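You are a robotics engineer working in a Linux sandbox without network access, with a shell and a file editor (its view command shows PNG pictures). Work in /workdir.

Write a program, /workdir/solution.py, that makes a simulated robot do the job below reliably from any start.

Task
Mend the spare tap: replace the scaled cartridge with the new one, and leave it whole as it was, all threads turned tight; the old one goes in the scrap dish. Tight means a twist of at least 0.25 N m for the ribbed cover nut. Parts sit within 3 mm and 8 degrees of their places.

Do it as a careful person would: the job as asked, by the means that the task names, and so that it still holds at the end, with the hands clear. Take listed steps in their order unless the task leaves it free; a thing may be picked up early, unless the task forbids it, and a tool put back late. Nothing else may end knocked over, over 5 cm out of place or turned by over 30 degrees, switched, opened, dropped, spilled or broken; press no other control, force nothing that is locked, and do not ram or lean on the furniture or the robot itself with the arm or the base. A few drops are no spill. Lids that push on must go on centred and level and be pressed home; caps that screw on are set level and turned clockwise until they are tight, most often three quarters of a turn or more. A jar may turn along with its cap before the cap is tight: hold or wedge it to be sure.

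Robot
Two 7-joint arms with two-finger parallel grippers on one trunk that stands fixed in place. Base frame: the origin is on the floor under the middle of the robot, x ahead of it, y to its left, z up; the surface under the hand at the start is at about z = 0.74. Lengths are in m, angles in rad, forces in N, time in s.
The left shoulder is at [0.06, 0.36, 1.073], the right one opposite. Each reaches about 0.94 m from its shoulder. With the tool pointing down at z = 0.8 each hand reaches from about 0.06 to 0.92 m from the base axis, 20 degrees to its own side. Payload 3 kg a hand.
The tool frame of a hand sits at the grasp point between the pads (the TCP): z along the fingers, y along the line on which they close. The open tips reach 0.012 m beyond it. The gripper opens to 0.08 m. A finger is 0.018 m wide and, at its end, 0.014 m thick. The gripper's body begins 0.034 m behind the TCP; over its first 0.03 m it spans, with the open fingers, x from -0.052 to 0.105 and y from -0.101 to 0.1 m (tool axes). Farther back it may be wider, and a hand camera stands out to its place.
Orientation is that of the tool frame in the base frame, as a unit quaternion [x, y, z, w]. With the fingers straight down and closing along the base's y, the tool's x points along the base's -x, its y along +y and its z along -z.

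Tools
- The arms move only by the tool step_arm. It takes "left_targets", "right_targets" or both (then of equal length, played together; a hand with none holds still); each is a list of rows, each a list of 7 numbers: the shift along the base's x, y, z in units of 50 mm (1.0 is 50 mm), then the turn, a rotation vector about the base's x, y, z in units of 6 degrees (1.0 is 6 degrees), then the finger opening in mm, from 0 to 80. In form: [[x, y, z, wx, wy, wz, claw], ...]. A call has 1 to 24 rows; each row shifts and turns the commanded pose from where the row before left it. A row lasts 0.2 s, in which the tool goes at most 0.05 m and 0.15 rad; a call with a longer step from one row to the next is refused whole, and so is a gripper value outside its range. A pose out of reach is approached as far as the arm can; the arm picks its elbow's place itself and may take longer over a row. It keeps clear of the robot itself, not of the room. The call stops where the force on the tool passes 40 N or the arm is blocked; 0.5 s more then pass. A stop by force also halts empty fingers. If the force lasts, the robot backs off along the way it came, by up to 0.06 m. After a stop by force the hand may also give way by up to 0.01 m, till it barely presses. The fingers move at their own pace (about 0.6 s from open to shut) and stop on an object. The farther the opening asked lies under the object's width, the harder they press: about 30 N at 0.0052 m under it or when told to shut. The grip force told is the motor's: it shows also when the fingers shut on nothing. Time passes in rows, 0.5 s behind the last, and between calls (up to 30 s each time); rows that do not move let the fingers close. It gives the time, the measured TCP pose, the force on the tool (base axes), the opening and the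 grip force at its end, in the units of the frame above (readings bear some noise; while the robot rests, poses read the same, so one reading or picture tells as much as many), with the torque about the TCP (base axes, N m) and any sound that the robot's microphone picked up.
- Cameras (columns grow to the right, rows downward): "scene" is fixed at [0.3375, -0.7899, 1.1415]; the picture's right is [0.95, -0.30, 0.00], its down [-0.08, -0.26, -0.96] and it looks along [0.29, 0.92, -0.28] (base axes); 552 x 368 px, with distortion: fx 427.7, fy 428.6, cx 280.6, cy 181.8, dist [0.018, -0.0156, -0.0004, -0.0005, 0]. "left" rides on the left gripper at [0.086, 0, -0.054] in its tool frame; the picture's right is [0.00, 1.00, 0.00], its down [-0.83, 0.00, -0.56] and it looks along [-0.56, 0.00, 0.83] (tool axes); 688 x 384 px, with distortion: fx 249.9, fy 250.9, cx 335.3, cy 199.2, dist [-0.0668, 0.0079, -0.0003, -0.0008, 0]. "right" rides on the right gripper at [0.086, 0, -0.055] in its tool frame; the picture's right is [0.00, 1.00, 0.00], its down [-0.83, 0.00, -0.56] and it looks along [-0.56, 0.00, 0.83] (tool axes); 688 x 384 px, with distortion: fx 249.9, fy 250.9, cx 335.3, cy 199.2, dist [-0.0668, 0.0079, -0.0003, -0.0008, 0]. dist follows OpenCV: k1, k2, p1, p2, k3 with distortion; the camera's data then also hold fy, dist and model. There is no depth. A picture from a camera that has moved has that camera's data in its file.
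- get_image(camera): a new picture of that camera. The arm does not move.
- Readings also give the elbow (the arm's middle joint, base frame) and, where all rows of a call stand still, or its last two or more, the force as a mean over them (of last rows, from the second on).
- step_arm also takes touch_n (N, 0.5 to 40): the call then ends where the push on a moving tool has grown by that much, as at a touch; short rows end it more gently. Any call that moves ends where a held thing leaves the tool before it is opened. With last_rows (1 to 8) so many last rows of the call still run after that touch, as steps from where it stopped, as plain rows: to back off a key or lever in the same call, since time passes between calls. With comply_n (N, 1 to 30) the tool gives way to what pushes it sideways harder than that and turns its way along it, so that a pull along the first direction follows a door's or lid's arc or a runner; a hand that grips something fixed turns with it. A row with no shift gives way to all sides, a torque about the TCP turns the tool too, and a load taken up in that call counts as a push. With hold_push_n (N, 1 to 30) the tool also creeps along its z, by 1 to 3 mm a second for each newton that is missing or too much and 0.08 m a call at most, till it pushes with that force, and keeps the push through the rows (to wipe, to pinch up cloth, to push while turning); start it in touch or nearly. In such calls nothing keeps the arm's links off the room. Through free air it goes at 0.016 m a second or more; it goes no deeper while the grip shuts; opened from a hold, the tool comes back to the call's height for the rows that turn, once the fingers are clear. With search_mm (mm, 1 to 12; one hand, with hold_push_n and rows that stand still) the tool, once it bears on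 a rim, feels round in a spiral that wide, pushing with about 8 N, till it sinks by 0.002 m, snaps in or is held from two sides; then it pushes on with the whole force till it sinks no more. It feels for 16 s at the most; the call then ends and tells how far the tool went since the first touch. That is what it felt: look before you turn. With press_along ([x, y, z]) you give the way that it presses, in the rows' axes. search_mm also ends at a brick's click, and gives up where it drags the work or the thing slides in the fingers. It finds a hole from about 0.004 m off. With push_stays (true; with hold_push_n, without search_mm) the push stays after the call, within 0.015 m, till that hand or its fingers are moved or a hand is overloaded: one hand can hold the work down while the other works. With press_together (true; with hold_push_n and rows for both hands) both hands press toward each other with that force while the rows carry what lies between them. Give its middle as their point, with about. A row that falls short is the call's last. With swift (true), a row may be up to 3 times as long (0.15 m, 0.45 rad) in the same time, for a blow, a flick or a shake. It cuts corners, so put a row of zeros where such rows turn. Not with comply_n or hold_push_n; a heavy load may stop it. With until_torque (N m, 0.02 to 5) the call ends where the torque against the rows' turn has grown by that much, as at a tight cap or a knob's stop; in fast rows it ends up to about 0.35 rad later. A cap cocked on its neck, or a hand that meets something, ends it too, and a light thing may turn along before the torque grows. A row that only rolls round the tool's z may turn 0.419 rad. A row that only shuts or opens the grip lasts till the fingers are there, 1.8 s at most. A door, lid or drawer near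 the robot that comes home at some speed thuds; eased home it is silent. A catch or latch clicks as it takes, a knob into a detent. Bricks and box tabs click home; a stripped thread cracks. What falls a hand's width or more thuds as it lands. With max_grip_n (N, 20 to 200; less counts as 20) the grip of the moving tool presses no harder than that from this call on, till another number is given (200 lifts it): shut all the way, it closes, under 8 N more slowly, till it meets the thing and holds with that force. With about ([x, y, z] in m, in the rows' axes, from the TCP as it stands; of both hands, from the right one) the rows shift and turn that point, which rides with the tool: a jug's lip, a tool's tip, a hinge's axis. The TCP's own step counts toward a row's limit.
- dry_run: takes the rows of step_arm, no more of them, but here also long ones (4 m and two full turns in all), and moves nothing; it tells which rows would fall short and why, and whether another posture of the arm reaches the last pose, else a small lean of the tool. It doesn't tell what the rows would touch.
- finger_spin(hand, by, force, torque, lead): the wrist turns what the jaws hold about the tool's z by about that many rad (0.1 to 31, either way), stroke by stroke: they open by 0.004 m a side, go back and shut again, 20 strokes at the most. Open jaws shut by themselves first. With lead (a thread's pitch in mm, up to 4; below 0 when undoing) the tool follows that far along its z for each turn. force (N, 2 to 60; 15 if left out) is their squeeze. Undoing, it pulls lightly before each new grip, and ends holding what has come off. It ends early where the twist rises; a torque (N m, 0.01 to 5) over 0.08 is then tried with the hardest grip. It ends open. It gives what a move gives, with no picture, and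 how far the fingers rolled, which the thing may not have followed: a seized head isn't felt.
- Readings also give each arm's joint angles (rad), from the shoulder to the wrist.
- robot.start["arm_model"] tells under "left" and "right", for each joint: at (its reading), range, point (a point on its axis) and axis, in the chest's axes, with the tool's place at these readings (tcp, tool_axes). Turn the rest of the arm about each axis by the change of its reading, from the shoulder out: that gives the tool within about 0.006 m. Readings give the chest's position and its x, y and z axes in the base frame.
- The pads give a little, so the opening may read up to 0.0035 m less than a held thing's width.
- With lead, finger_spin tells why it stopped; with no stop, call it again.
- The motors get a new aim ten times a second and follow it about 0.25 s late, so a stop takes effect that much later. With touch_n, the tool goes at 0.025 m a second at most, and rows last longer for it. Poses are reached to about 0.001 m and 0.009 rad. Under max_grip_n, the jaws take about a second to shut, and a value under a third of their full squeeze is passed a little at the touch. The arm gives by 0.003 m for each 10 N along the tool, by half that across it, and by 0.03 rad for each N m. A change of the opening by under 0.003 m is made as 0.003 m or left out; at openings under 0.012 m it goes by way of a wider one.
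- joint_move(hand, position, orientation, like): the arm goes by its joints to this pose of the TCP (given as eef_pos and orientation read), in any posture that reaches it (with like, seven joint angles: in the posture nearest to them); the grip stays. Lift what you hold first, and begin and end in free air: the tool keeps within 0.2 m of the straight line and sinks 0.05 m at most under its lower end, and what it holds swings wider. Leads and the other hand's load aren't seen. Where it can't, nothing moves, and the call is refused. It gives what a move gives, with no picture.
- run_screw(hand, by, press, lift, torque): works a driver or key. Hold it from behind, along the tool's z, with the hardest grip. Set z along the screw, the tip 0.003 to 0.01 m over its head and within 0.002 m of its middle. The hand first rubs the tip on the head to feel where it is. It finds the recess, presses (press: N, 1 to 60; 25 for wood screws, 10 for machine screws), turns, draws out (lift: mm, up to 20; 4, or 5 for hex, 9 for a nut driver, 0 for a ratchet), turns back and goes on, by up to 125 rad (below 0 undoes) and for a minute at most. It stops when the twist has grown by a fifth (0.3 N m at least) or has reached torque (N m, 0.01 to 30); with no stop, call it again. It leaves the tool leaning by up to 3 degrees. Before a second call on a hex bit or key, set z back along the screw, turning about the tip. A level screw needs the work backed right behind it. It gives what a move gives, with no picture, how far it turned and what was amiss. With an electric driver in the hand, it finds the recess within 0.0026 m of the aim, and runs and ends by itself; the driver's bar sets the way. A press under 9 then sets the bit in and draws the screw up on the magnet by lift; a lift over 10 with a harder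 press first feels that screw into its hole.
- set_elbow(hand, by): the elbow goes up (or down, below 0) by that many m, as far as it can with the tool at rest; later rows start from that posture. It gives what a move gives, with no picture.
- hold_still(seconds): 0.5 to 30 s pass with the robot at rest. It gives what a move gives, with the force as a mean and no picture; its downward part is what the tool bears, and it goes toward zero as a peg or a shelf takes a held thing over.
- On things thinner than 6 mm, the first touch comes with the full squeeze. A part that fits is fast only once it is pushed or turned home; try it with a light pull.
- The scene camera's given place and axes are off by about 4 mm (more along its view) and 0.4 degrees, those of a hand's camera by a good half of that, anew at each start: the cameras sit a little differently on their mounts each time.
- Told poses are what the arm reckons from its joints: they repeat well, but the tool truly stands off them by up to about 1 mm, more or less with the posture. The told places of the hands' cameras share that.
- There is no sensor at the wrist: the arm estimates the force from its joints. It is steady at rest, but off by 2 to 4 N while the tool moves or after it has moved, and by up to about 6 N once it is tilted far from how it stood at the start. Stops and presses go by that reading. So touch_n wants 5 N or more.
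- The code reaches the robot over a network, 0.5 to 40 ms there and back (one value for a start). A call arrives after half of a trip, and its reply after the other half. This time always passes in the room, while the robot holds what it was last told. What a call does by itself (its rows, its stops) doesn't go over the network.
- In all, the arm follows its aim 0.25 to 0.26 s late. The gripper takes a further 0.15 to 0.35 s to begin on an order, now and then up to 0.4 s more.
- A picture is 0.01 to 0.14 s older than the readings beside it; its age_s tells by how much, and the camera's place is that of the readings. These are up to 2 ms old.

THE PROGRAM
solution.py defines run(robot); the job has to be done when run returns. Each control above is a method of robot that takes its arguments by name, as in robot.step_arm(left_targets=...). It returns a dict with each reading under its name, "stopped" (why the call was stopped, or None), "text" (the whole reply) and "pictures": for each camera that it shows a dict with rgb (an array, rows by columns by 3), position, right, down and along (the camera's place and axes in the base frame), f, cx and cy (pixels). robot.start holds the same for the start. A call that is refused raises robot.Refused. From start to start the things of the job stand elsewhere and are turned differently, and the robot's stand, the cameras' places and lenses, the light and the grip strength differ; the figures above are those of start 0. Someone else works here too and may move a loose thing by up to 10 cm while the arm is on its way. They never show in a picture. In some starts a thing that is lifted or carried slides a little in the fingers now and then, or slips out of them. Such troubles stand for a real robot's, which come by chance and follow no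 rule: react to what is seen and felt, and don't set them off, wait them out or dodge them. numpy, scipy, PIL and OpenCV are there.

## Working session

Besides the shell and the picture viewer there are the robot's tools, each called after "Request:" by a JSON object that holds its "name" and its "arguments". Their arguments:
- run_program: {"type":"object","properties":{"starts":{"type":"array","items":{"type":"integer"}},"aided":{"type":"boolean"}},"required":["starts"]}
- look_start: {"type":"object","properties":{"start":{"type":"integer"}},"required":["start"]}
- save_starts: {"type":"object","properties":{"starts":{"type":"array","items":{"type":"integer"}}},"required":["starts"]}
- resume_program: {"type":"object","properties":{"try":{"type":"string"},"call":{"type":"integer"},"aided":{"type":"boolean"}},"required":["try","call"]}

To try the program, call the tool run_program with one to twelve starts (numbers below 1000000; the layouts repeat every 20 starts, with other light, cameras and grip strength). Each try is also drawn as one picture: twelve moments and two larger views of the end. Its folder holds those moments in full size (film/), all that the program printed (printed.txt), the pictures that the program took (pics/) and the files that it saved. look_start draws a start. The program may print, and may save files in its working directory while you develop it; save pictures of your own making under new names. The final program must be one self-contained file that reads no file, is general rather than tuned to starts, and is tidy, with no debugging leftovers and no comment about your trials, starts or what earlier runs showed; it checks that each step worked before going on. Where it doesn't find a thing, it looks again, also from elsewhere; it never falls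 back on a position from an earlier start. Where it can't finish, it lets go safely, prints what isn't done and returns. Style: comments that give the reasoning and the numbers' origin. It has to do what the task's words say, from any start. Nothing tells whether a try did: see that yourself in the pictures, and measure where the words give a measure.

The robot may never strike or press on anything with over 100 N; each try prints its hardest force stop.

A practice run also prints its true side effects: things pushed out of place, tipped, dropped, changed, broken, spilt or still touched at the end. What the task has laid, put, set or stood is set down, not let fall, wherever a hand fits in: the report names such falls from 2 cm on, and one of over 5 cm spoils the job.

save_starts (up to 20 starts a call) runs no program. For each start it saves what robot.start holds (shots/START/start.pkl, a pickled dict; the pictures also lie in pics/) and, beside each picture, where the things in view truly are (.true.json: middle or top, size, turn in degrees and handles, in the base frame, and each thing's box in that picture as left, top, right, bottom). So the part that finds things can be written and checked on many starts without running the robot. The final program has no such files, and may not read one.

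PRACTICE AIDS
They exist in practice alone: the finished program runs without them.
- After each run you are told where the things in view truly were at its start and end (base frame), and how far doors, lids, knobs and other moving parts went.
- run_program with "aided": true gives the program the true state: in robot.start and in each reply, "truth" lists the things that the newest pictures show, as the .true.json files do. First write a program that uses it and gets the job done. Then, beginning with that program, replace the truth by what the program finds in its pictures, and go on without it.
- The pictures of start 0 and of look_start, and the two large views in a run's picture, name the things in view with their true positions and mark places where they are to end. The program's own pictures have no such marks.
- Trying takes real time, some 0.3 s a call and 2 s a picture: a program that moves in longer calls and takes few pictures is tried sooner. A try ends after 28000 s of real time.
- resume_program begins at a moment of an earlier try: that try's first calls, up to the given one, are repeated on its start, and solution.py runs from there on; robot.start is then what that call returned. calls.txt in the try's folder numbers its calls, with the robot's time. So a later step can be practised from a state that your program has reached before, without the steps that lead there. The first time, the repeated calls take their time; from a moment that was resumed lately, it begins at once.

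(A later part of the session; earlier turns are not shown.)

```bash
cd /workdir && cat src/f_bench.py
```

```text
TRAVEL = 1.06
SAFE = 0.008


def looking_at(point, yaw, tilt, distance):
    """The stance that shows point above the fingers, 11 degrees over the camera's axis (34 degrees off the tool's)."""
    axes = tool(stance(point, yaw, tilt)).axes
    return stance(point - axes @ (distance * rot('y', -23) @ UP + CAMERA), yaw, tilt)


def resting_stance(model, grasp, spot, yaw, tilt):
    """The stance in which a part held with this grasp just touches down, centred on spot."""
    points = tool(stance(np.zeros(3), yaw, tilt)) @ grasp @ model.outline
    return stance(spot - at((points.min(0) + points.max(0)) / 2, points[:, 2].min()), yaw, tilt)


def best_tilt(model, grasp, lean):
    """The hand's tilt that brings the held part nearest to this lean without the hand meeting the bench,
    and the lean that is then missing."""
    spot, nothing = TABLE * UP, np.zeros((0, 3))
    for miss, tilt in sorted((abs((tool(stance(spot, 0, t)) @ grasp).lean - lean), t) for t in range(-33, 61, 3)):
        if clearance(tool(resting_stance(model, grasp, spot, 0, tilt)), 0.06, nothing) >= SAFE:
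            return tilt, miss
    return 0, 180


class Bench:
    """Looking, travelling, picking up and setting down."""

    def __init__(self, robot):
        readings = dict(robot.start)
        self.robot = robot
        self.arms = [Arm(robot, name, readings) for name in ('right', 'left')]
        self.arm = self.main = self.arms[0]
        self.tap = None
        self.parts = {}
        self.fixed, self.cells = np.zeros((0, 3)), np.zeros((0, 3))
        self.held = self.grasp = None
        self.fallen = set()

    def seated(self, model):
        return self.tap.shifted(model.seat * UP)

    def off_axis(self, point):
        return np.linalg.norm((point - self.tap.origin)[..., :2], axis=-1)

    def on_tap(self, pose):
        return self.off_axis(pose.origin) < 0.015 and pose.origin[2] > TABLE + 0.06 and pose.lean < 20

    def in_dish(self, point):
        return DISH in self.parts and (abs((self.parts[DISH].inverse() @ point)[:2]) < (0.045, 0.033)).all()

    def floor(self, point):
        if self.off_axis(point) < 0.024:
            return TABLE + 0.115
        if (abs((self.tap.inverse() @ point)[:2]) < (0.05, 0.06)).all():
            return TABLE + 0.03
        return TABLE + 0.004 * self.in_dish(point)

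    def obstacles(self, but=None, fixtures=(BLOCK, TAP)):
        points = [pose @ model.outline for model, pose in self.parts.items() if model is not but]
        return np.vstack([self.fixed, *points] + [self.tap @ shape for shape in fixtures if self.tap])

    def gap(self, stances, obstacles, claw, grasp=None):
        load = None
        if grasp:
            points = grasp @ self.held.outline
            load = (points.min(0), points.max(0))
        return min(clearance(tool(where), claw / 1000, obstacles, load) for where in stances)

    def route(self, goal):
        """Up, across and down, across at the least height that keeps 2 cm from everything."""
        start, obstacles = self.arm.here, self.obstacles()
        for height in np.arange(max(start[2], goal[2]), TRAVEL + 0.1, 0.015):
            up, over = raised(start, height - start[2]), raised(goal, height - goal[2])
            if self.gap(between(up, over, 0.025, 12), obstacles, self.arm.claw, self.grasp) >= 0.02:
                return [up, over, goal]
        return [raised(start, max(TRAVEL - start[2], 0)), raised(goal, max(TRAVEL - goal[2], 0)), goal]

    def travel(self, goal):
        self.arm.go(*self.route(goal), step=0.03 if self.held else 0.045)

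    def park(self, arm):
        home = stance((0.35, 0.50 * arm.side, 1.15), 0)
        here = arm.here
        arm.go(raised(here, max(TRAVEL - here[2], 0)), home, step=0.045)

    def use(self, arm):
        """Only one arm is over the bench at a time."""
        if arm is not self.arm:
            self.park(self.arm)
            self.arm = arm

    def choose(self, options):
        """Of (merit, arm, stances, ...), the best whose stances that arm really reaches."""
        options = [option for option in options if max(map(option[1].strain, option[2])) < 1]
        for option in sorted(options, key=lambda o: 0.01 * max(map(o[1].strain, o[2])) - o[0])[:20]:
            self.use(option[1])
            if self.arm.reaches(self.route(option[2][0]) + option[2][1:]):
                return option
        return None

    def survey(self, shift=0.0):
        """Eight views from high up, on both sides of the bench, each arm over its own half."""
        views = []
        for arm in sorted(self.arms, key=lambda arm: arm is self.main):
            self.use(arm)
            inner, outer = (0.15, 0.40) if arm.side > 0 else (-0.05, -0.28)
            for x, y, yaw in ((0.38, outer, 0), (0.42, inner, 0), (0.64, inner, 150), (0.66, outer, 170)):
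                self.travel(stance((x - shift, y + shift, TRAVEL), -yaw * arm.side, 15))
                views.append(arm.look())
        return views

    def views_of(self, point):
        """Two close views: one from straight above, or as nearly as can be, and one slanting from another side."""
        obstacles, views, taken = self.obstacles(), [], []
        screens = obstacles[np.linalg.norm((obstacles - point)[:, :2], axis=1) > 0.035]
        obstacles = np.vstack([obstacles, self.seated(NEW).shifted(0.035 * UP) @ NEW.outline])
        for tilts in ((23, 8, 38), (-7, 8)):
            options = []
            for arm, turn, tilt, distance in itertools.product(self.arms, range(-120, 121, 30), tilts, (0.19, 0.24, 0.3)):
                where = looking_at(point, arm.easy_yaw(point) + turn, tilt, distance)
                line = (tool(where) @ CAMERA - point) / distance
                if any(line @ other > 0.93 for other in taken) or arm.strain(where) > 1:
                    continue
                along = np.clip((screens - point) @ line, 0, distance)
                open_view = min(np.linalg.norm(screens - point - along[:, None] * line, axis=1).min(), 0.035)
                if self.gap([where, raised(where, 0.05)], obstacles, arm.claw) > 0.02:
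                    merit = (2 * open_view - 0.1 * distance - 0.0007 * abs(tilt - tilts[0]) + 0.03 * (arm is self.main)
                             - 0.00005 * abs(where[3] - arm.here[3]))
                    options.append((merit, arm, [where], line))
            option = self.choose(options)
            if option:
                self.travel(option[2][0])
                views.append(self.arm.look())
                taken.append(option[3])
        return views

    def candidates(self, views, model, near=None):
        """Poses that the part may have in these views, the likeliest first."""
        known = self.obstacles(but=DISH, fixtures=[] if model in (NEW, OLD) else [TAP])
        bench, heights = cKDTree(self.cells), (0.02, 0.04, 0.06) if model in self.fallen else (0.02,)
        views = [view.without(known, bench) for view in views]
        places = [place for place in likely_places(views, model, heights)
                  if bench.query(at(place, TABLE))[0] < 0.025 and self.off_axis(place) < 0.5
                  and (near is None or np.linalg.norm((place - near)[:2]) < 0.2)]
        places = places[:8] if near is None else places[:5] + [near]
        rests = [model.resting(views, place, self.floor(place)) for place in places]
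        poses = [found[0] for found in rests]
        if model in self.fallen:
            starts = list(zip(places[:3], rests)) + [(at(self.tap.origin, TABLE + 0.135), [])]
            poses += [pose for pose in (model.tumbled(views, place, found) for place, found in starts)
                      if pose.explains > 1.15 * max([rest.explains for rest in poses] + [0])
                      and (pose @ model.outline)[:, 2].min() > TABLE - 0.006]
        return sorted([pose for pose in poses if pose.explains > 0.4 * model.enough[1]], key=lambda pose: -pose.explains)

    def inspect(self, model, place):
        """Looks closely at a place; the part's pose if it is there or near."""
        for _ in range(3):
            views = self.views_of(at(place, self.floor(place) + 0.025))
            poses = self.candidates(views, model, place) if views else []
            if not poses:
                return None
            if np.linalg.norm((poses[0] @ model.middle - place)[:2]) < 0.025:
                pose = self.refine(views, model, poses[0])
                return pose if pose.agrees >= model.enough[0] and poses[0].explains >= model.enough[1] else None
            place = poses[0] @ model.middle
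        return None

    def refine(self, views, model, pose):
        cartridge = model in (NEW, OLD)
        if cartridge and pose.lean < 20:
            pose = model.fit(views, pose, (2, 2, 0, 0, 0, 0))
            if model is NEW:
                pose = Pose(rot('z', key_heading(views, pose.origin)), pose.origin)
            return model.fit(views, pose, (0.7, 0.7, 0, 0, 0, 0 if model is NEW else 25))
        pose = model.fit(views, pose, (2, 2, 0, 0, 0, 0 if model is NUT and not 20 < pose.lean < 160 else 4))
        if model is HANDLE and pose.lean < 20:
            dots = pose @ (0, 0, HANDLE.top)
            seen = sightings(views, dots)
            if seen:
                pose.origin[:2] = solve_dots(seen, dots)[0][:2]
        return pose

    def over_tap(self, z, turn=0.0):
        """The upright stance on the tap's axis, turned from the heading in which the camera is over the lever."""
        return self.main.stance_for(Pose(self.tap.axes @ rot('z', 180 + turn) @ DOWN, at(self.tap.origin, z)))

    def feel(self, model, push=0):
        """Lowers the fingertips (12 mm beyond the TCP) onto the tap: how far the part stands above its seat.
        For the nut they are opened just wider than the cartridge."""
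        self.use(self.main)
        arm, touching = self.arm, self.over_tap(self.seated(model).origin[2] + model.top + 0.012)
        arm.claw = 39 if model is NUT else 0
        self.travel(raised(touching, 0.045))
        arm.stand()
        arm.lower(raised(touching, -0.008))
        rise = arm.height - touching[2]
        if push:
            arm.stand(8, hold_push_n=push)
        arm.go(raised(arm.here, 0.03), step=0.02)
        return rise

    def find(self, model):
        """Where the part is now: it is looked for where it last was, then all over the bench."""
        last, pose = self.parts.pop(model, None), None
        place = last @ model.middle if last else self.arm.pose.origin
        if model is not DISH and (not last or self.on_tap(last)):
            rise = self.feel(model)
            pose = self.seated(model).shifted(max(rise, 0) * UP) if rise > -0.002 else None
        pose = pose or self.inspect(model, place)
        for shift in (0.0, 0.04):
            for guess in [] if pose else self.candidates(self.survey(shift), model)[:3]:
                pose = pose or self.inspect(model, guess @ model.middle)
        if not pose:
            raise GiveUp(f'the {model.name} is nowhere to be seen')
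        self.parts[model] = pose
        return pose

    def grasps(self, model, pose):
        """Ways to take the part: (merit, stance, width). Upright it is taken by its stem, rim or hub, best from
        straight above; otherwise across its axis, with a level closing line about which it can be turned over."""
        if pose.lean > 20:
            if pose.lean < 135:
                yaws = heading(pose.axes[:, 2]) + np.array([0, 180])
            else:
                yaws = pose.yaw + np.array([90, 270] if model is HANDLE else range(0, 360, 30))
            return [(-0.0001 * abs(tilt), drawn_back(stance(pose @ (0, 0, model.waist[0]), yaw, tilt), 0.004),
                     model.waist[1]) for yaw in yaws for tilt in range(-30, 56, 5)]
        if model is NUT:
            turns = [(0, turn) for turn in range(0, 360, 15)]
        elif model is HANDLE:
            turns = [(-0.0004 * abs(off) - 0.004 * (side == 0), side + off) for side in (0, 180) for off in (-25, 0, 25)]
        else:
            turns = [(0, turn) for turn in range(0, 360, 90)]
        return [(merit - 0.04 * (tilt != 0) - 0.001 * abs(tilt),
                 stance(pose @ (0, 0, model.hold[0] + 0.0025 * (tilt != 0)), pose.yaw + turn, tilt), model.hold[1])
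                for merit, turn in turns for tilt in (0, 15, -15, 30, -30, 45)]

    def plan_pick(self, model, pose, suits):
        obstacles, own, options = self.obstacles(but=model), pose @ model.outline, []
        for arm, (merit, where, width) in itertools.product(self.arms, self.grasps(model, pose)):
            where = arm.stance_for(tool(where))
            before = drawn_back(where, 0.07)
            if arm.strain(where) > 1 or pose.lean > 20 and clearance(tool(where), width + 0.008, own) < 0.001:
                continue
            merit += 0.04 * (arm is self.main) + suits(arm, where)
            for spare in (22, 10):
                claw = min(width * 1000 + spare, 80)
                slow = self.gap([where, drawn_back(where, 0.02), drawn_back(where, 0.045)], obstacles, claw)
                fast = self.gap([before, raised(before, 0.05)], obstacles, claw)
                if fast > 0.004 and slow > -0.01:
                    options.append((merit + 0.0004 * spare + min(slow, fast, 0.025) + 10 * min(slow - SAFE, 0),
                                    arm, [before, where], claw, width))
        return self.choose(options)

    def pick(self, model, suits=lambda arm, where: 0):
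        """Takes the part from where it was last seen; False if it wasn't there or wasn't caught."""
        pose = self.parts[model]
        option = self.plan_pick(model, pose, suits)
        if not option:
            return False
        _, arm, (before, where), arm.claw, width = option
        self.travel(before)
        if not self.on_tap(pose) and model.rate([arm.look()], pose).agrees < 0.3 * model.enough[0]:
            return False
        touched = arm.lower(where, 8.0)
        if not touched:
            arm.settle(where)
        if arm.short_of(where) > 0.005 or not arm.grip(width):
            arm.open(option[3])
            arm.go(before, step=0.02)
            return False
        self.take(model, pose)
        return True

    def take(self, model, pose):
        """Notes that the fingers hold this part (shutting has drawn it to their middle) and lifts it: off the
        tap until it clears the stem or the rim, off the bench by 15 mm."""
        arm = self.arm
        self.held, self.grasp = model, arm.pose.inverse() @ pose
        self.grasp.origin[1] -= (self.grasp @ (0, 0, model.hold[0] if pose.lean < 20 else model.waist[0]))[1]
        self.parts.pop(model, None)
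        lift = self.entry(model) - pose.origin[2] + 0.012 if self.on_tap(pose) else 0
        arm.go(raised(arm.here, max(lift, 0.015)), step=0.008)

    def entry(self, model):
        """The height at which a part's foot is level with what it goes over or into: the stem's top, or the rim."""
        return TABLE + (0.115 if model in (NEW, OLD) else NEW.seat + NEW.top)

    def free_spots(self):
        """Bare places on the bench, well inside its edges: the roomy ones near the tap first."""
        cells = self.cells[::3]
        room = cKDTree(self.obstacles()[:, :2]).query(cells[:, :2])[0]
        border = np.minimum(cells - self.cells.min(0), self.cells.max(0) - cells)[:, :2].min(1) + 0.02
        merit = np.minimum(np.minimum(room, border), 0.10) - 0.15 * self.off_axis(cells)
        spots = []
        for k in np.argsort(-merit)[:600]:
            spot = at(cells[k], TABLE)
            if (self.main.strain(stance(spot, self.main.easy_yaw(spot))) < 0.85
                    and all(np.linalg.norm(spot - other) > 0.035 for _, other in spots)):
                spots.append((merit[k], spot))
        return spots[:12]

    def set_down(self, spots, tilt, early):
        """Lowers the held part on the best of these spots with the hand at this tilt, and lets go, unless it touches
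        down more than early metres too high."""
        arm, obstacles, options = self.arm, self.obstacles(), []
        claw, plan = min(arm.width * 1000 + 14, 80), cKDTree(obstacles[:, :2])
        for (merit, spot), turn in itertools.product(spots, range(-135, 136, 15)):
            where = resting_stance(self.held, self.grasp, spot, arm.easy_yaw(spot) + turn, tilt)
            if arm.strain(where) < 0.9:
                load = (tool(where) @ self.grasp) @ self.held.outline[::3]
                gap = min(self.gap([where, raised(where, 0.04), drawn_back(where, 0.05)], obstacles, claw),
                          plan.query(load[:, :2])[0].min() + 0.005)
                if gap > -0.005:
                    options.append((merit + min(gap, 0.03) + 8 * min(gap - SAFE, 0) - 0.0001 * abs(where[3] - arm.here[3]),
                                    arm, [raised(where, 0.03), where]))
        option = self.choose(options)
        if not option:
            return False
        above, where = option[2]
        self.travel(above)
        arm.lower(raised(where, -0.015))
        if arm.height > where[2] + early:
            return False
        self.let_go(claw)
        return True

    def let_go(self, claw):
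        arm = self.arm
        self.parts[self.held] = arm.pose @ self.grasp
        self.held = self.grasp = None
        arm.open(claw)
        arm.go(drawn_back(arm.here, 0.06), step=0.02)

    def put_aside(self, tilt=None):
        """Sets the held part down on the bench: with the hand at this tilt if there is room, else as it is held."""
        spots, now = self.free_spots(), self.arm.here[4]
        if not any(self.set_down(spots, t, 1.0) for t in ([] if tilt is None else [tilt]) + [now, 0]):
            raise GiveUp(f'there is no room for the {self.held.name}')

    def turn_over(self, model):
        """Turns a lying part by a quarter turn at most, from its head to its side or from there to its foot. The
        hand swings from one limit that the bench sets to the other, and the part tips the rest of the way."""
        pose = self.parts[model]
        lean = 0 if pose.lean < 135 else 90

        def suits(_, where):
            return -0.004 * max(best_tilt(model, tool(where).inverse() @ pose, lean)[1] - 8, 0)

        if self.pick(model, suits):
            self.put_aside(best_tilt(model, self.grasp, lean)[0])
```

```bash
cd /workdir && cat src/g_job.py
```

```text
class Job(Bench):
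    def __init__(self, robot):
        super().__init__(robot)
        self.ready, self.tight_at = False, None

    def prepare(self):
        """Finds the tap, the dish and the spare before anything is touched."""
        self.tap, self.parts = None, {}
        for arm in self.arms:
            self.park(arm)
        views = self.survey(0.04 * (len(self.cells) > 0))
        standing, self.cells = carve(views)
        self.fixed = np.zeros((0, 3))
        dots = self.spot_tap(views)
        if dots is None:
            return False
        guesses = {model: self.candidates(views, model) for model in (DISH, NEW)}
        if not all(guesses.values()):
            return False
        tap = cKDTree(self.obstacles()[:, :2])
        standing = standing[tap.query(standing[:, :2])[0] > 0.03]
        self.parts[DISH], self.fixed = guesses[DISH][0], standing
        places = [at(pose.origin, TABLE + 0.06) for pose in (self.tap, guesses[DISH][0], guesses[NEW][0])]
        self.main = min(self.arms, key=lambda arm: max(np.linalg.norm(place - arm.shoulder) for place in places))
        if not self.measure_tap(dots):
            return False
        for guess in guesses[NEW][:3]:
            self.fixed = standing[np.linalg.norm((standing - guess @ NEW.middle)[:, :2], axis=1) > 0.034]
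            pose = self.inspect(NEW, guess @ NEW.middle)
            if pose:
                self.parts[NEW], self.ready = pose, True
                return True
        return False

    def place_tap(self, dots, yaw):
        self.tap = Pose(rot('z', yaw), at(dots, TABLE))
        self.parts.update({model: self.seated(model) for model in (OLD, NUT, HANDLE)})

    def spot_tap(self, views):
        pairs = [(strength, (red + blue) / 2, heading(red - blue) + 90) for view in views
                 for strength, red, blue in dot_pairs(view, np.array([0.55, 0.0, DOTS_Z]), 0.3, 3)]
        votes = [sum(s for s, p, y in pairs if np.linalg.norm(p - point) < 0.012 and abs(wrap(y - yaw)) < 30)
                 for _, point, yaw in pairs]
        if not pairs:
            return None
        _, dots, yaw = pairs[int(np.argmax(votes))]
        self.place_tap(dots, yaw)
        return dots

    def measure_tap(self, dots):
        self.use(self.main)
        arm, views = self.arm, []
        for turn, tilt, distance in ((-90, 20, 0.15), (-90, -10, 0.13), (0, 10, 0.13), (90, 25, 0.2), (90, -5, 0.13)):
            self.travel(looking_at(dots, arm.easy_yaw(dots) - turn * arm.side, tilt, distance))
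            views.append(arm.look())
        seen = sightings(views, dots)
        if len(seen) < 4:
            return False
        dots, yaw, misfit = solve_dots(seen, dots, arm.camera)
        self.place_tap(dots, yaw)
        return misfit < 1.0

    def take_off(self, model):
        if self.on_tap(self.parts[model]):
            if not (self.unscrew() if model is NUT else self.pick(model)):
                self.find(model)
                return False
            self.put_aside()
        return True

    def on_nut(self, rise, turn):
        """The stance round the nut when it is this far above its seat, turned from the middle of the wrist's range."""
        point = self.seated(NUT) @ (0, 0, NUT.hold[0] + rise)
        return stance(point, self.main.easy_yaw(point) + turn)

    def grip_nut(self, where, arriving=False):
        arm = self.arm
        if arriving:
            arm.claw = 70
            self.travel(raised(where, 0.04))
            if arm.lower(where, 8.0):
                raise Blocked()
        else:
            arm.open(64)
        arm.settle(where)
        if not arm.grip(NUT.hold[1]):
            raise Blocked()

    def centre_on_nut(self):
        """Gripping the fixed nut draws the hand onto its axis along the closing line; three headings fix the axis."""
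        arm, lines, reached = self.arm, [], []
        for turn in (100, 0, -100):
            self.grip_nut(self.on_nut(0, turn), arriving=not lines)
            lines.append(arm.pose.axes[:2, 1])
            reached.append(lines[-1] @ arm.pose.origin[:2])
        self.tap = Pose(self.tap.axes, at(np.linalg.lstsq(np.array(lines), np.array(reached), rcond=None)[0], TABLE))

    def unscrew(self):
        arm, felt = self.main, self.feel(NUT)
        untouched = self.tight_at is None
        if untouched:
            self.centre_on_nut()
            self.tight_at = felt
        rise = max(felt - self.tight_at, 0)
        for stroke in range(12):
            self.grip_nut(self.on_nut(rise, -100), arriving=stroke == 0 and not untouched)
            if rise < 3 * PITCH:
                rise += PITCH * 200 / 360
                arm.move(self.on_nut(rise, 100), pressing=True)
            elif stroke:
                arm.move(self.on_nut(rise, 100), pressing=True)
            if rise > 2.5 * PITCH:
                end = arm.as_stance(arm.aim, arm.here[3])
                arm.move(raised(end, 0.004), step=0.002, pressing=True)
                if arm.height > end[2] + 0.0025:
                    self.take(NUT, arm.pose @ Pose(DOWN, (0, 0, NUT.hold[0])))
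                    return True
                arm.move(end, step=0.002, pressing=True)
        self.free_hand()
        return False

    def scrap_old(self):
        dish = self.find(DISH)
        pose = self.find(OLD)
        if self.in_dish(pose @ (0, 0, OLD.waist[0])):
            return True
        if self.pick(OLD):
            spots = [(-0.3 * np.hypot(x, y), dish @ (x, y, 0.004)) for x in (-0.022, 0, 0.022) for y in (-0.011, 0, 0.011)]
            self.set_down(spots, self.arm.here[4], 0.008)
        return False

    def fetch(self, model):
        """Takes a part upright in the main hand. Where that can't be done at once, the part is first taken off the
        tap, turned over or moved into the open, and the answer is False."""
        def final(arm, grasp):
            return arm.stance_for(self.seated(model) @ grasp.inverse())

        def suits(arm, where):
            return -0.06 * (model is not NUT and arm.strain(final(arm, tool(where).inverse() @ pose)) > 0.9)

        pose = self.find(model)
        if self.on_tap(pose):
            self.take_off(model)
        elif pose.lean > 20:
            self.turn_over(model)
        elif self.pick(model, suits):
            if self.arm is self.main and abs(self.arm.here[4]) < 5:
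                return self.on_nut(0, 100) if model is NUT else final(self.arm, self.grasp)
            self.put_aside()
        return None

    def lower_onto_tap(self, home):
        arm, clear = self.arm, self.entry(self.held) - self.seated(self.held).origin[2]
        self.travel(raised(home, clear + 0.012))
        arm.settle(raised(home, clear + 0.004), step=0.01)
        arm.lower(raised(home, -0.006))

    def work_in(self, home, within, rim):
        """Where the held part has stopped short, feels round for the hole while it is higher than rim, and turns
        it to and fro for the key. Tells how far it still is above home."""
        arm = self.arm
        for turn in (0, 0, 4, 4, 4, -16, -4, -4, 0, 12):
            if arm.height - home[2] < within:
                break
            if turn:
                arm.turn(turn, hold_push_n=6)
            elif arm.height - home[2] > rim:
                arm.stand(2, hold_push_n=8, search_mm=8)
        return arm.height - home[2]

    def seat_new(self):
        home = self.fetch(NEW)
        if home is None:
            return False
        self.lower_onto_tap(home)
        if self.work_in(home, 0.0015, 0.010) > 0.012:
            return False
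        self.let_go(30)
        return abs(self.feel(NEW) - self.tight_at) < 0.002

    def twist(self):
        """Turns the nut on in steps of 3 degrees across one rib or more; the highest twist that it stands."""
        arm, readings = self.arm, []
        for _ in range(12):
            arm.turn(-3)
            readings.append(arm.reading('torque')[2])
        arm.open(64)
        return max(readings) - arm.reading('torque')[2]

    def screw_nut_on(self):
        home = self.fetch(NUT)
        if home is None:
            return False
        arm = self.arm
        self.lower_onto_tap(home)
        self.let_go(64)
        for turn in (10, 100, 10, 100, None):
            rise = self.feel(NUT) - self.tight_at
            if rise < 3 * PITCH + 0.002:
                break
            if turn is None:
                return False
            self.grip_nut(self.on_nut(rise, turn), arriving=True)
            arm.lower(self.on_nut(0, turn))
            self.free_hand()
        if rise < 0:
            return False
        for stroke in range(10):
            self.grip_nut(self.on_nut(rise, 100), arriving=stroke == 0)
            rise = max(rise - PITCH * 200 / 360, 0)
            stopped = arm.move(self.on_nut(rise - 0.001 * (stroke < 2), -100), pressing=True, until_torque=0.35)
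            if stroke >= 4 and (stopped or stroke > 4) and self.twist() > 0.35:
                self.free_hand()
                self.parts[NUT] = self.seated(NUT)
                return abs(self.feel(NUT) - self.tight_at) < 0.001
        return False

    def press_handle_on(self):
        home = self.fetch(HANDLE)
        if home is None:
            return False
        arm = self.arm
        arm.heard = ''
        self.lower_onto_tap(home)
        if self.work_in(home, 0.003, 0.003) > 0.008:
            return False
        self.let_go(66)
        for push in (25, 0, 0, 30, 0, 0, 0):
            rise = self.feel(HANDLE, push) - self.tight_at
            if arm.heard.rfind('snap') > arm.heard.rfind('pop'):
                break
        else:
            return False
        self.parts[HANDLE] = self.seated(HANDLE)
        if abs(rise) > 0.003:
            return False
        arm.claw = 80
        pose = HANDLE.fit(self.views_of(self.seated(HANDLE) @ (0.04, 0, 0.03)), self.seated(HANDLE), (0, 0, 0, 0, 0, 6))
        return abs(wrap(pose.yaw - self.tap.yaw)) < 5

    def free_hand(self):
        arm = self.arm
        arm.open(max(arm.claw, arm.opening * 1000 + 16))
        arm.go(drawn_back(arm.here, 0.06), step=0.02)

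    def recover(self):
        """After a failed attempt: what is still held is set down, and what was dropped is found again."""
        arm = self.arm
        if self.held:
            arm.stand()
        if self.held and arm.opening > 0.004:
            arm.width = arm.opening
            arm.go(raised(arm.here, 0.04), step=0.008)
            self.put_aside()
        elif arm.claw == 0 and arm.opening > 0.004:
            self.free_hand()
        self.fallen |= {self.held} - {None}
        self.held = self.grasp = None
        for model in (HANDLE, NUT, OLD, NEW):
            if self.ready and model not in self.parts:
                self.find(model)

    def persist(self, step, attempts):
        """Repeats a step until its own check says that it has worked."""
        for _ in range(attempts):
            try:
                self.recover()
                if step():
                    return True
            except (Slipped, Blocked, self.robot.Refused):
                continue
        return False

    def withdraw(self):
        if self.held and self.arm.width:
            self.put_aside()
        self.arm.open(80)
        self.park(self.arm)
        return True

    def mend(self):
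        steps = [('find the tap, the dish and the spare', self.prepare, 3),
                 ('pull the handle off', lambda: self.take_off(HANDLE), 6),
                 ('unscrew the cover nut', lambda: self.take_off(NUT), 6),
                 ('put the scaled cartridge in the dish', self.scrap_old, 10),
                 ('seat the new cartridge', self.seat_new, 14),
                 ('screw the cover nut tight', self.screw_nut_on, 14),
                 ('press the handle on', self.press_handle_on, 14)]
        try:
            while steps and self.persist(*steps[0][1:]):
                steps.pop(0)
        except GiveUp as reason:
            print(f'Stopped: {reason}.')
        self.ready = False
        self.persist(self.withdraw, 2)
        print('Not done: ' + '; '.join(name for name, _, _ in steps) + '.' if steps else 'The tap is mended.')


def run(robot):
    Job(robot).mend()
```

```bash
cd /workdir && cat src/b_view.py src/d_map.py
```

```text
class Camera:
    """What is learnt about a hand camera: how it sits on its mount, and how it shows the wood."""

    def __init__(self):
        self.mount = np.zeros(6)
        self.wood = None


class View:
    def __init__(self, picture, camera, hand, opening):
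        self.picture, self.camera = picture, camera
        log = np.log(cv2.GaussianBlur(picture['rgb'].astype(np.float32), (0, 0), 0.6) + 4)
        chroma = np.dstack([log[..., 0] - log[..., 1], log[..., 2] - log[..., 1], log.mean(2)])
        if camera.wood is None:
            camera.wood = wood_colour(chroma)
        self.a, self.b, self.light = np.moveaxis(chroma - camera.wood, 2, 0)
        self.clear = np.ones(self.a.shape, np.uint8)
        self.clear[-10:] = 0
        for side in (-1, 1):
            gap = opening / 2
            corners = [(x, side * (gap + y), z) for x in (-0.0105, 0.0105)
                       for y, z in ((0, 0.013), (0.016, 0.013), (0, -0.012), (0.006, -0.03), (0.04, -0.036))]
            outline = self.project(hand @ corners)[0]
            cv2.fillConvexPoly(self.clear, cv2.convexHull(outline.astype(np.int32)), 0)

    def evidence(self):
        """For each of COLOURS: +1 where the picture shows it, -1 where it speaks against it."""
        a, b = self.a, self.b
        wood = (1 - ramp(abs(b), 0.10, 0.24)) * (1 - ramp(abs(a), 0.10, 0.25))
        blue, red = ramp(b - a, 0.65, 1.15), ramp(a, 0.28, 0.55)
        pale = ramp(b, 0.08, 0.28) * (1 - blue) * (1 - red)
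        size = int(0.06 * self.picture['f'] / max(self.place()[0][2] - TABLE, 0.1)) | 1
        wide = cv2.morphologyEx(np.maximum(pale, blue), cv2.MORPH_OPEN, np.ones((size, size), np.uint8))
        dark = ramp(-self.light, 1.3, 1.9)
        brass = ramp(-a - b, 0.03, 0.15)
        brown = ramp(a + 0.5 * b, 0.02, 0.10) * (1 - red) * (1 - ramp(b, 0.15, 0.3))
        beige = ramp(b - a, 0.06, 0.2) * (1 - ramp(b - a, 0.42, 0.6)) * (1 - red) * (1 - brass)
        metal = np.minimum(2 * pale - 1, 1 - wide)
        layers = dict(wood=2 * wood - 1, blue=blue - wood - 0.3 * red, red=red - wood, pale=2 * pale - 1,
                      chrome=metal, dull=metal * (1 - dark), hole=1 - 2 * pale * (1 - dark),
                      brass=2 * brass - 1, beige=np.minimum(2 * beige - 1, 1 - wide),
                      brown=0.7 * brown - 0.2 - 0.8 * np.maximum(red, pale))
        return np.array([layers[name] * self.clear for name in COLOURS], np.float32)

    def shows(self, colour):
        return self.evidence[COLOURS.index(colour)]

    def without(self, points, bench):
        """This view with all that is known blanked, so that it no longer counts as a part: the things at these
        points (1 cm apart at most) and whatever is seen past the edge of the bench (a tree of its cells)."""
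        p, (origin, axes) = self.picture, self.place()
        rows, columns = self.a.shape
        pixels = np.float32(np.mgrid[2:columns:4, 2:rows:4].T)
        lens = np.array([[p['f'], 0, p['cx']], [0, p['fy'], p['cy']], [0, 0, 1]])
        rays = cv2.undistortPoints(pixels.reshape(-1, 1, 2), lens, np.array(p['dist'], float))[:, 0] @ axes[:2] + axes[2]
        ground = origin + rays * (origin[2] - TABLE) / np.maximum(-rays[:, 2:], 1e-3)
        on_bench = bench.query(ground, distance_upper_bound=0.01)[0] < 1
        unexplained = cv2.resize(np.float32(on_bench).reshape(pixels.shape[:2]), (columns, rows))
        pixels, inside = self.project(points)
        radii = 0.006 * p['f'] / np.linalg.norm(points - origin, axis=1)
        for (u, v), radius in zip(pixels[inside], radii[inside]):
            cv2.circle(unexplained, (int(u), int(v)), int(radius) + 1, 0, -1)
        view = copy.copy(self)
        view.evidence = np.minimum(self.evidence, unexplained)
        return view

    def place(self, mount=None):
        mount = self.camera.mount if mount is None else mount
        p = self.picture
        axes = np.array([p['right'], p['down'], p['along']])
        return np.array(p['position']) + mount[:3] @ axes, Rotation.from_rotvec(mount[3:]).as_matrix() @ axes

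    def project(self, points, mount=None):
        """Pixels of base-frame points, and which of them fall inside the picture."""
        p = self.picture
        origin, axes = self.place(mount)
        local = (points - origin) @ axes.T
        depth = np.maximum(local[..., 2], 1e-3)
        x, y = local[..., 0] / depth, local[..., 1] / depth
        k1, k2, p1, p2, k3 = p['dist']
        r2 = np.minimum(x * x + y * y, 5.0)
        gain = 1 + r2 * (k1 + r2 * (k2 + r2 * k3))
        u = p['cx'] + p['f'] * (x * gain + 2 * p1 * x * y + p2 * (r2 + 2 * x * x))
        v = p['cy'] + p['fy'] * (y * gain + 2 * p2 * x * y + p1 * (r2 + 2 * y * y))
        rows, columns = self.a.shape
        inside = (r2 < 5.0) & (u >= 0) & (v >= 0) & (u < columns - 1) & (v < rows - 1)
        return np.stack([u, v], -1), inside

    def sample(self, image, points):
        """Values of an image at a 2-d array of points, and whether the camera sees them past the fingers."""
        pixels, inside = self.project(points)
        pixels = np.where(inside[..., None], pixels, -5).astype(np.float32)
        seen = cv2.remap(self.clear, pixels, None, cv2.INTER_NEAREST) > 0
        return cv2.remap(image, pixels, None, cv2.INTER_LINEAR), seen


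def wood_colour(chroma):
    """The commonest yellowish-brown colour in a picture of the bench."""
    colours = chroma[::4, ::4].reshape(-1, 3)
    wood = np.median(colours[(colours[:, 1] < -0.25) & (colours[:, 0] > 0) & (colours[:, 0] < 0.7)], 0)
    for _ in range(5):
        wood = np.median(colours[np.hypot(*(colours - wood)[:, :2].T) < 0.12], 0)
    return wood


def level_grid(centre, reach, step):
    ticks = np.arange(-reach, reach + step / 2, step)
    x, y = np.meshgrid(ticks, ticks, indexing='ij')
    return centre + np.dstack([x, y, 0 * x])


def dot_pairs(view, centre, reach, count=1):
    """Red and blue dots side by side in the level plane through centre: [(strength, red, blue)]."""
    step = 0.001 if reach > 0.06 else 0.0004
    grid = level_grid(centre, reach, step)
    colour, seen = view.sample(np.dstack([view.a, view.b]), grid)

    def blur(image, size):
        return cv2.GaussianBlur(image, (0, 0), size / step)

    def shifted(image, offset):
        return cv2.warpAffine(image, np.float32([[1, 0, -offset[1] / step], [0, 1, -offset[0] / step]]),
                              image.shape[::-1])

    a, b = blur(colour[..., 0], 0.0008), blur(colour[..., 1], 0.0008)
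    disc = cv2.getStructuringElement(cv2.MORPH_ELLIPSE, (int(0.010 / step) | 1,) * 2)
    red = cv2.morphologyEx(a + 0.4 * b, cv2.MORPH_TOPHAT, disc) * seen
    blue = cv2.morphologyEx(b + 0.2 * a, cv2.MORPH_TOPHAT, disc) * seen
    grey = blur(((b > 0.15) & (b < 0.8) & (a < 0.05)).astype(np.float32), 0.008)
    offsets = [flat(angle) * DOT_GAP / 2 for angle in range(0, 360, 15)]
    scores = np.array([np.minimum(shifted(red - blue, o), shifted(blue - red, -o)) for o in offsets])
    best = scores.max(0) * ramp(grey, 0.3, 0.6)
    pairs = []
    for _ in range(count):
        cell = np.unravel_index(best.argmax(), best.shape)
        if best[cell] < 0.06:
            break
        dots = []
        for image, sign in ((red, 1), (blue, -1)):
            dot = grid[cell] + sign * offsets[scores[:, cell[0], cell[1]].argmax()]
            for _ in range(3):
                near = np.linalg.norm(grid - dot, axis=2) < 0.0037
                weight = np.maximum(image[near] - 0.4 * image[near].max(), 1e-9)
                dot = weight @ grid[near] / weight.sum()
            dots.append(dot)
        pairs.append((float(best[cell]), *dots))
        best[np.linalg.norm(grid - grid[cell], axis=2) < 0.015] = 0
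    return pairs


def sightings(views, near):
    """The pixels of the two dots in each view that shows them near this point."""
    found = [(view, dot_pairs(view, near, 0.02)) for view in views]
    return [(view, view.project(np.array(pairs[0][1:]))[0]) for view, pairs in found if pairs]


def solve_dots(seen, near, camera=None):
    """The dots' middle, the lever's heading and the misfit (pixels). With camera, its mount is solved for as well."""
    first = dot_pairs(seen[0][0], near, 0.02)[0]

    def misfit(x):
        half = flat(x[3] - 90) * DOT_GAP / 2
        mount = x[4:] if camera else None
        off = [(view.project(np.array([x[:3] + half, x[:3] - half]), mount)[0] - pixels).ravel() / 0.5
               for view, pixels in seen]
        trust = [x[4:7] / 0.0025, x[7:] / 0.005, [(x[2] - near[2]) / 0.0005]] if camera else [[(x[2] - near[2]) / 0.01]]
        return np.concatenate(off + trust)

    extra = 6 if camera else 0
    start = np.r_[(first[1] + first[2]) / 2, heading(first[1] - first[2]) + 90, np.zeros(extra)]
    result = least_squares(misfit, start, loss='soft_l1', x_scale=np.r_[[1e-3] * 3, 1, [2e-3] * extra])
    if camera:
        camera.mount = result.x[4:]
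    return result.x[:3], result.x[3], float(np.median(abs(result.fun[:4 * len(seen)]))) * 0.5


CELL = 0.01


def carve(views):
    """What stands on the bench (points 1 cm apart) and the bench's own cells."""
    xs, ys, zs = np.arange(0.1, 1.0, CELL), np.arange(-0.6, 0.6, CELL), np.arange(TABLE + 0.003, 1.02, CELL)
    cells = np.stack(np.meshgrid(xs, ys, zs, indexing='ij'), -1)
    free, looks = np.zeros(cells.shape[:3], bool), np.zeros(cells.shape[:3], int)
    for view in views:
        wood = (np.maximum(view.shows('wood'), view.shows('red')) > 0).astype(np.uint8)
        wood = cv2.erode(cv2.morphologyEx(wood, cv2.MORPH_CLOSE, np.ones((2, 2))), np.ones((5, 5))).astype(np.float32)
        value, seen = view.sample(wood, cells.reshape(len(xs) * len(ys), -1, 3))
        free |= (value > 0.5).reshape(free.shape)
        looks += seen.reshape(free.shape)
    patches, _ = ndimage.label(ndimage.binary_opening(free[..., 0], iterations=2))
    bare = patches == np.bincount(patches.ravel())[1:].argmax() + 1
    bench = np.zeros(bare.shape, np.uint8)
    corners = cv2.boxPoints(cv2.minAreaRect(np.argwhere(bare)[:, ::-1].astype(np.float32)))
    cv2.fillConvexPoly(bench, np.round(corners).astype(np.int32), 1)
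    bench = ndimage.binary_erosion(bench, iterations=2)
    layers = np.logical_and.accumulate(~free & (looks >= 1) & bench[..., None], axis=2).sum(2)
    closed = ndimage.grey_closing(layers, 5)
    solid = np.arange(len(zs)) < np.where(closed > 13, closed, layers)[..., None]
    skin = solid & ~ndimage.binary_erosion(solid)
    return cells[skin], cells[..., 0, :][bench]


BLOCK = outline(brick((0, 0, 15), (100, 120, 30), None, 7))
TAP = outline(lathe([(27, 30, None), (24, 115, None), (0, 115, None)], 7)
              + brick((0, 88, 70), (24, 130, 36), None, 6) + brick((0, 135, 56), (22, 22, 16), None, 6)
              + brick((0, 70, 3), (24, 22, 6), None, 6) + brick((0, -70, 3), (24, 22, 6), None, 6))

BODY = np.array([[(-21, -102, -110), (21, 102, -34)],
                 [(-53, -18, -80), (-20, 18, -43)],
                 [(72, -18, -82), (96, 18, -47)],
                 [(90, -18, -82), (107, 18, -58)],
                 [(20, -8, -97), (80, 8, -65)],
                 [(-45, -90, -160), (45, 45, -108)],
                 [(-70, -70, -300), (70, 70, -150)]]) / 1000


def clearance(pose, opening, obstacles, load=None):
    """The least gap between the hand (with what it carries) and the bench or the obstacles, up to 4 cm."""
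    gap = opening / 2
    finger = np.array([[(-0.0095, gap, -0.012), (0.0095, gap + 0.014, 0.012)],
                       [(-0.013, gap + 0.002, -0.034), (0.013, gap + 0.028, -0.012)]])
    boxes = np.concatenate([finger, finger * (1, -1, 1), BODY] + ([] if load is None else [[load]]))
    middles, halves = boxes.mean(1), abs(boxes[:, 1] - boxes[:, 0]) / 2
    gaps = (pose @ middles)[:, 2] - halves @ abs(pose.axes[2]) - TABLE + 0.004
    local = pose.inverse() @ obstacles
    local = local[(abs(local[:, :2]) < 0.15).all(1) & (local[:, 2] < 0.11)]
    if len(local):
        outside = abs(local[:, None] - middles) - halves
        gaps = np.minimum(gaps, (np.linalg.norm(np.maximum(outside, 0), axis=2) + np.minimum(outside.max(2), 0)).min(0))
    gaps[:4] += 0.005
    return min(float(gaps.min()), 0.04)
```

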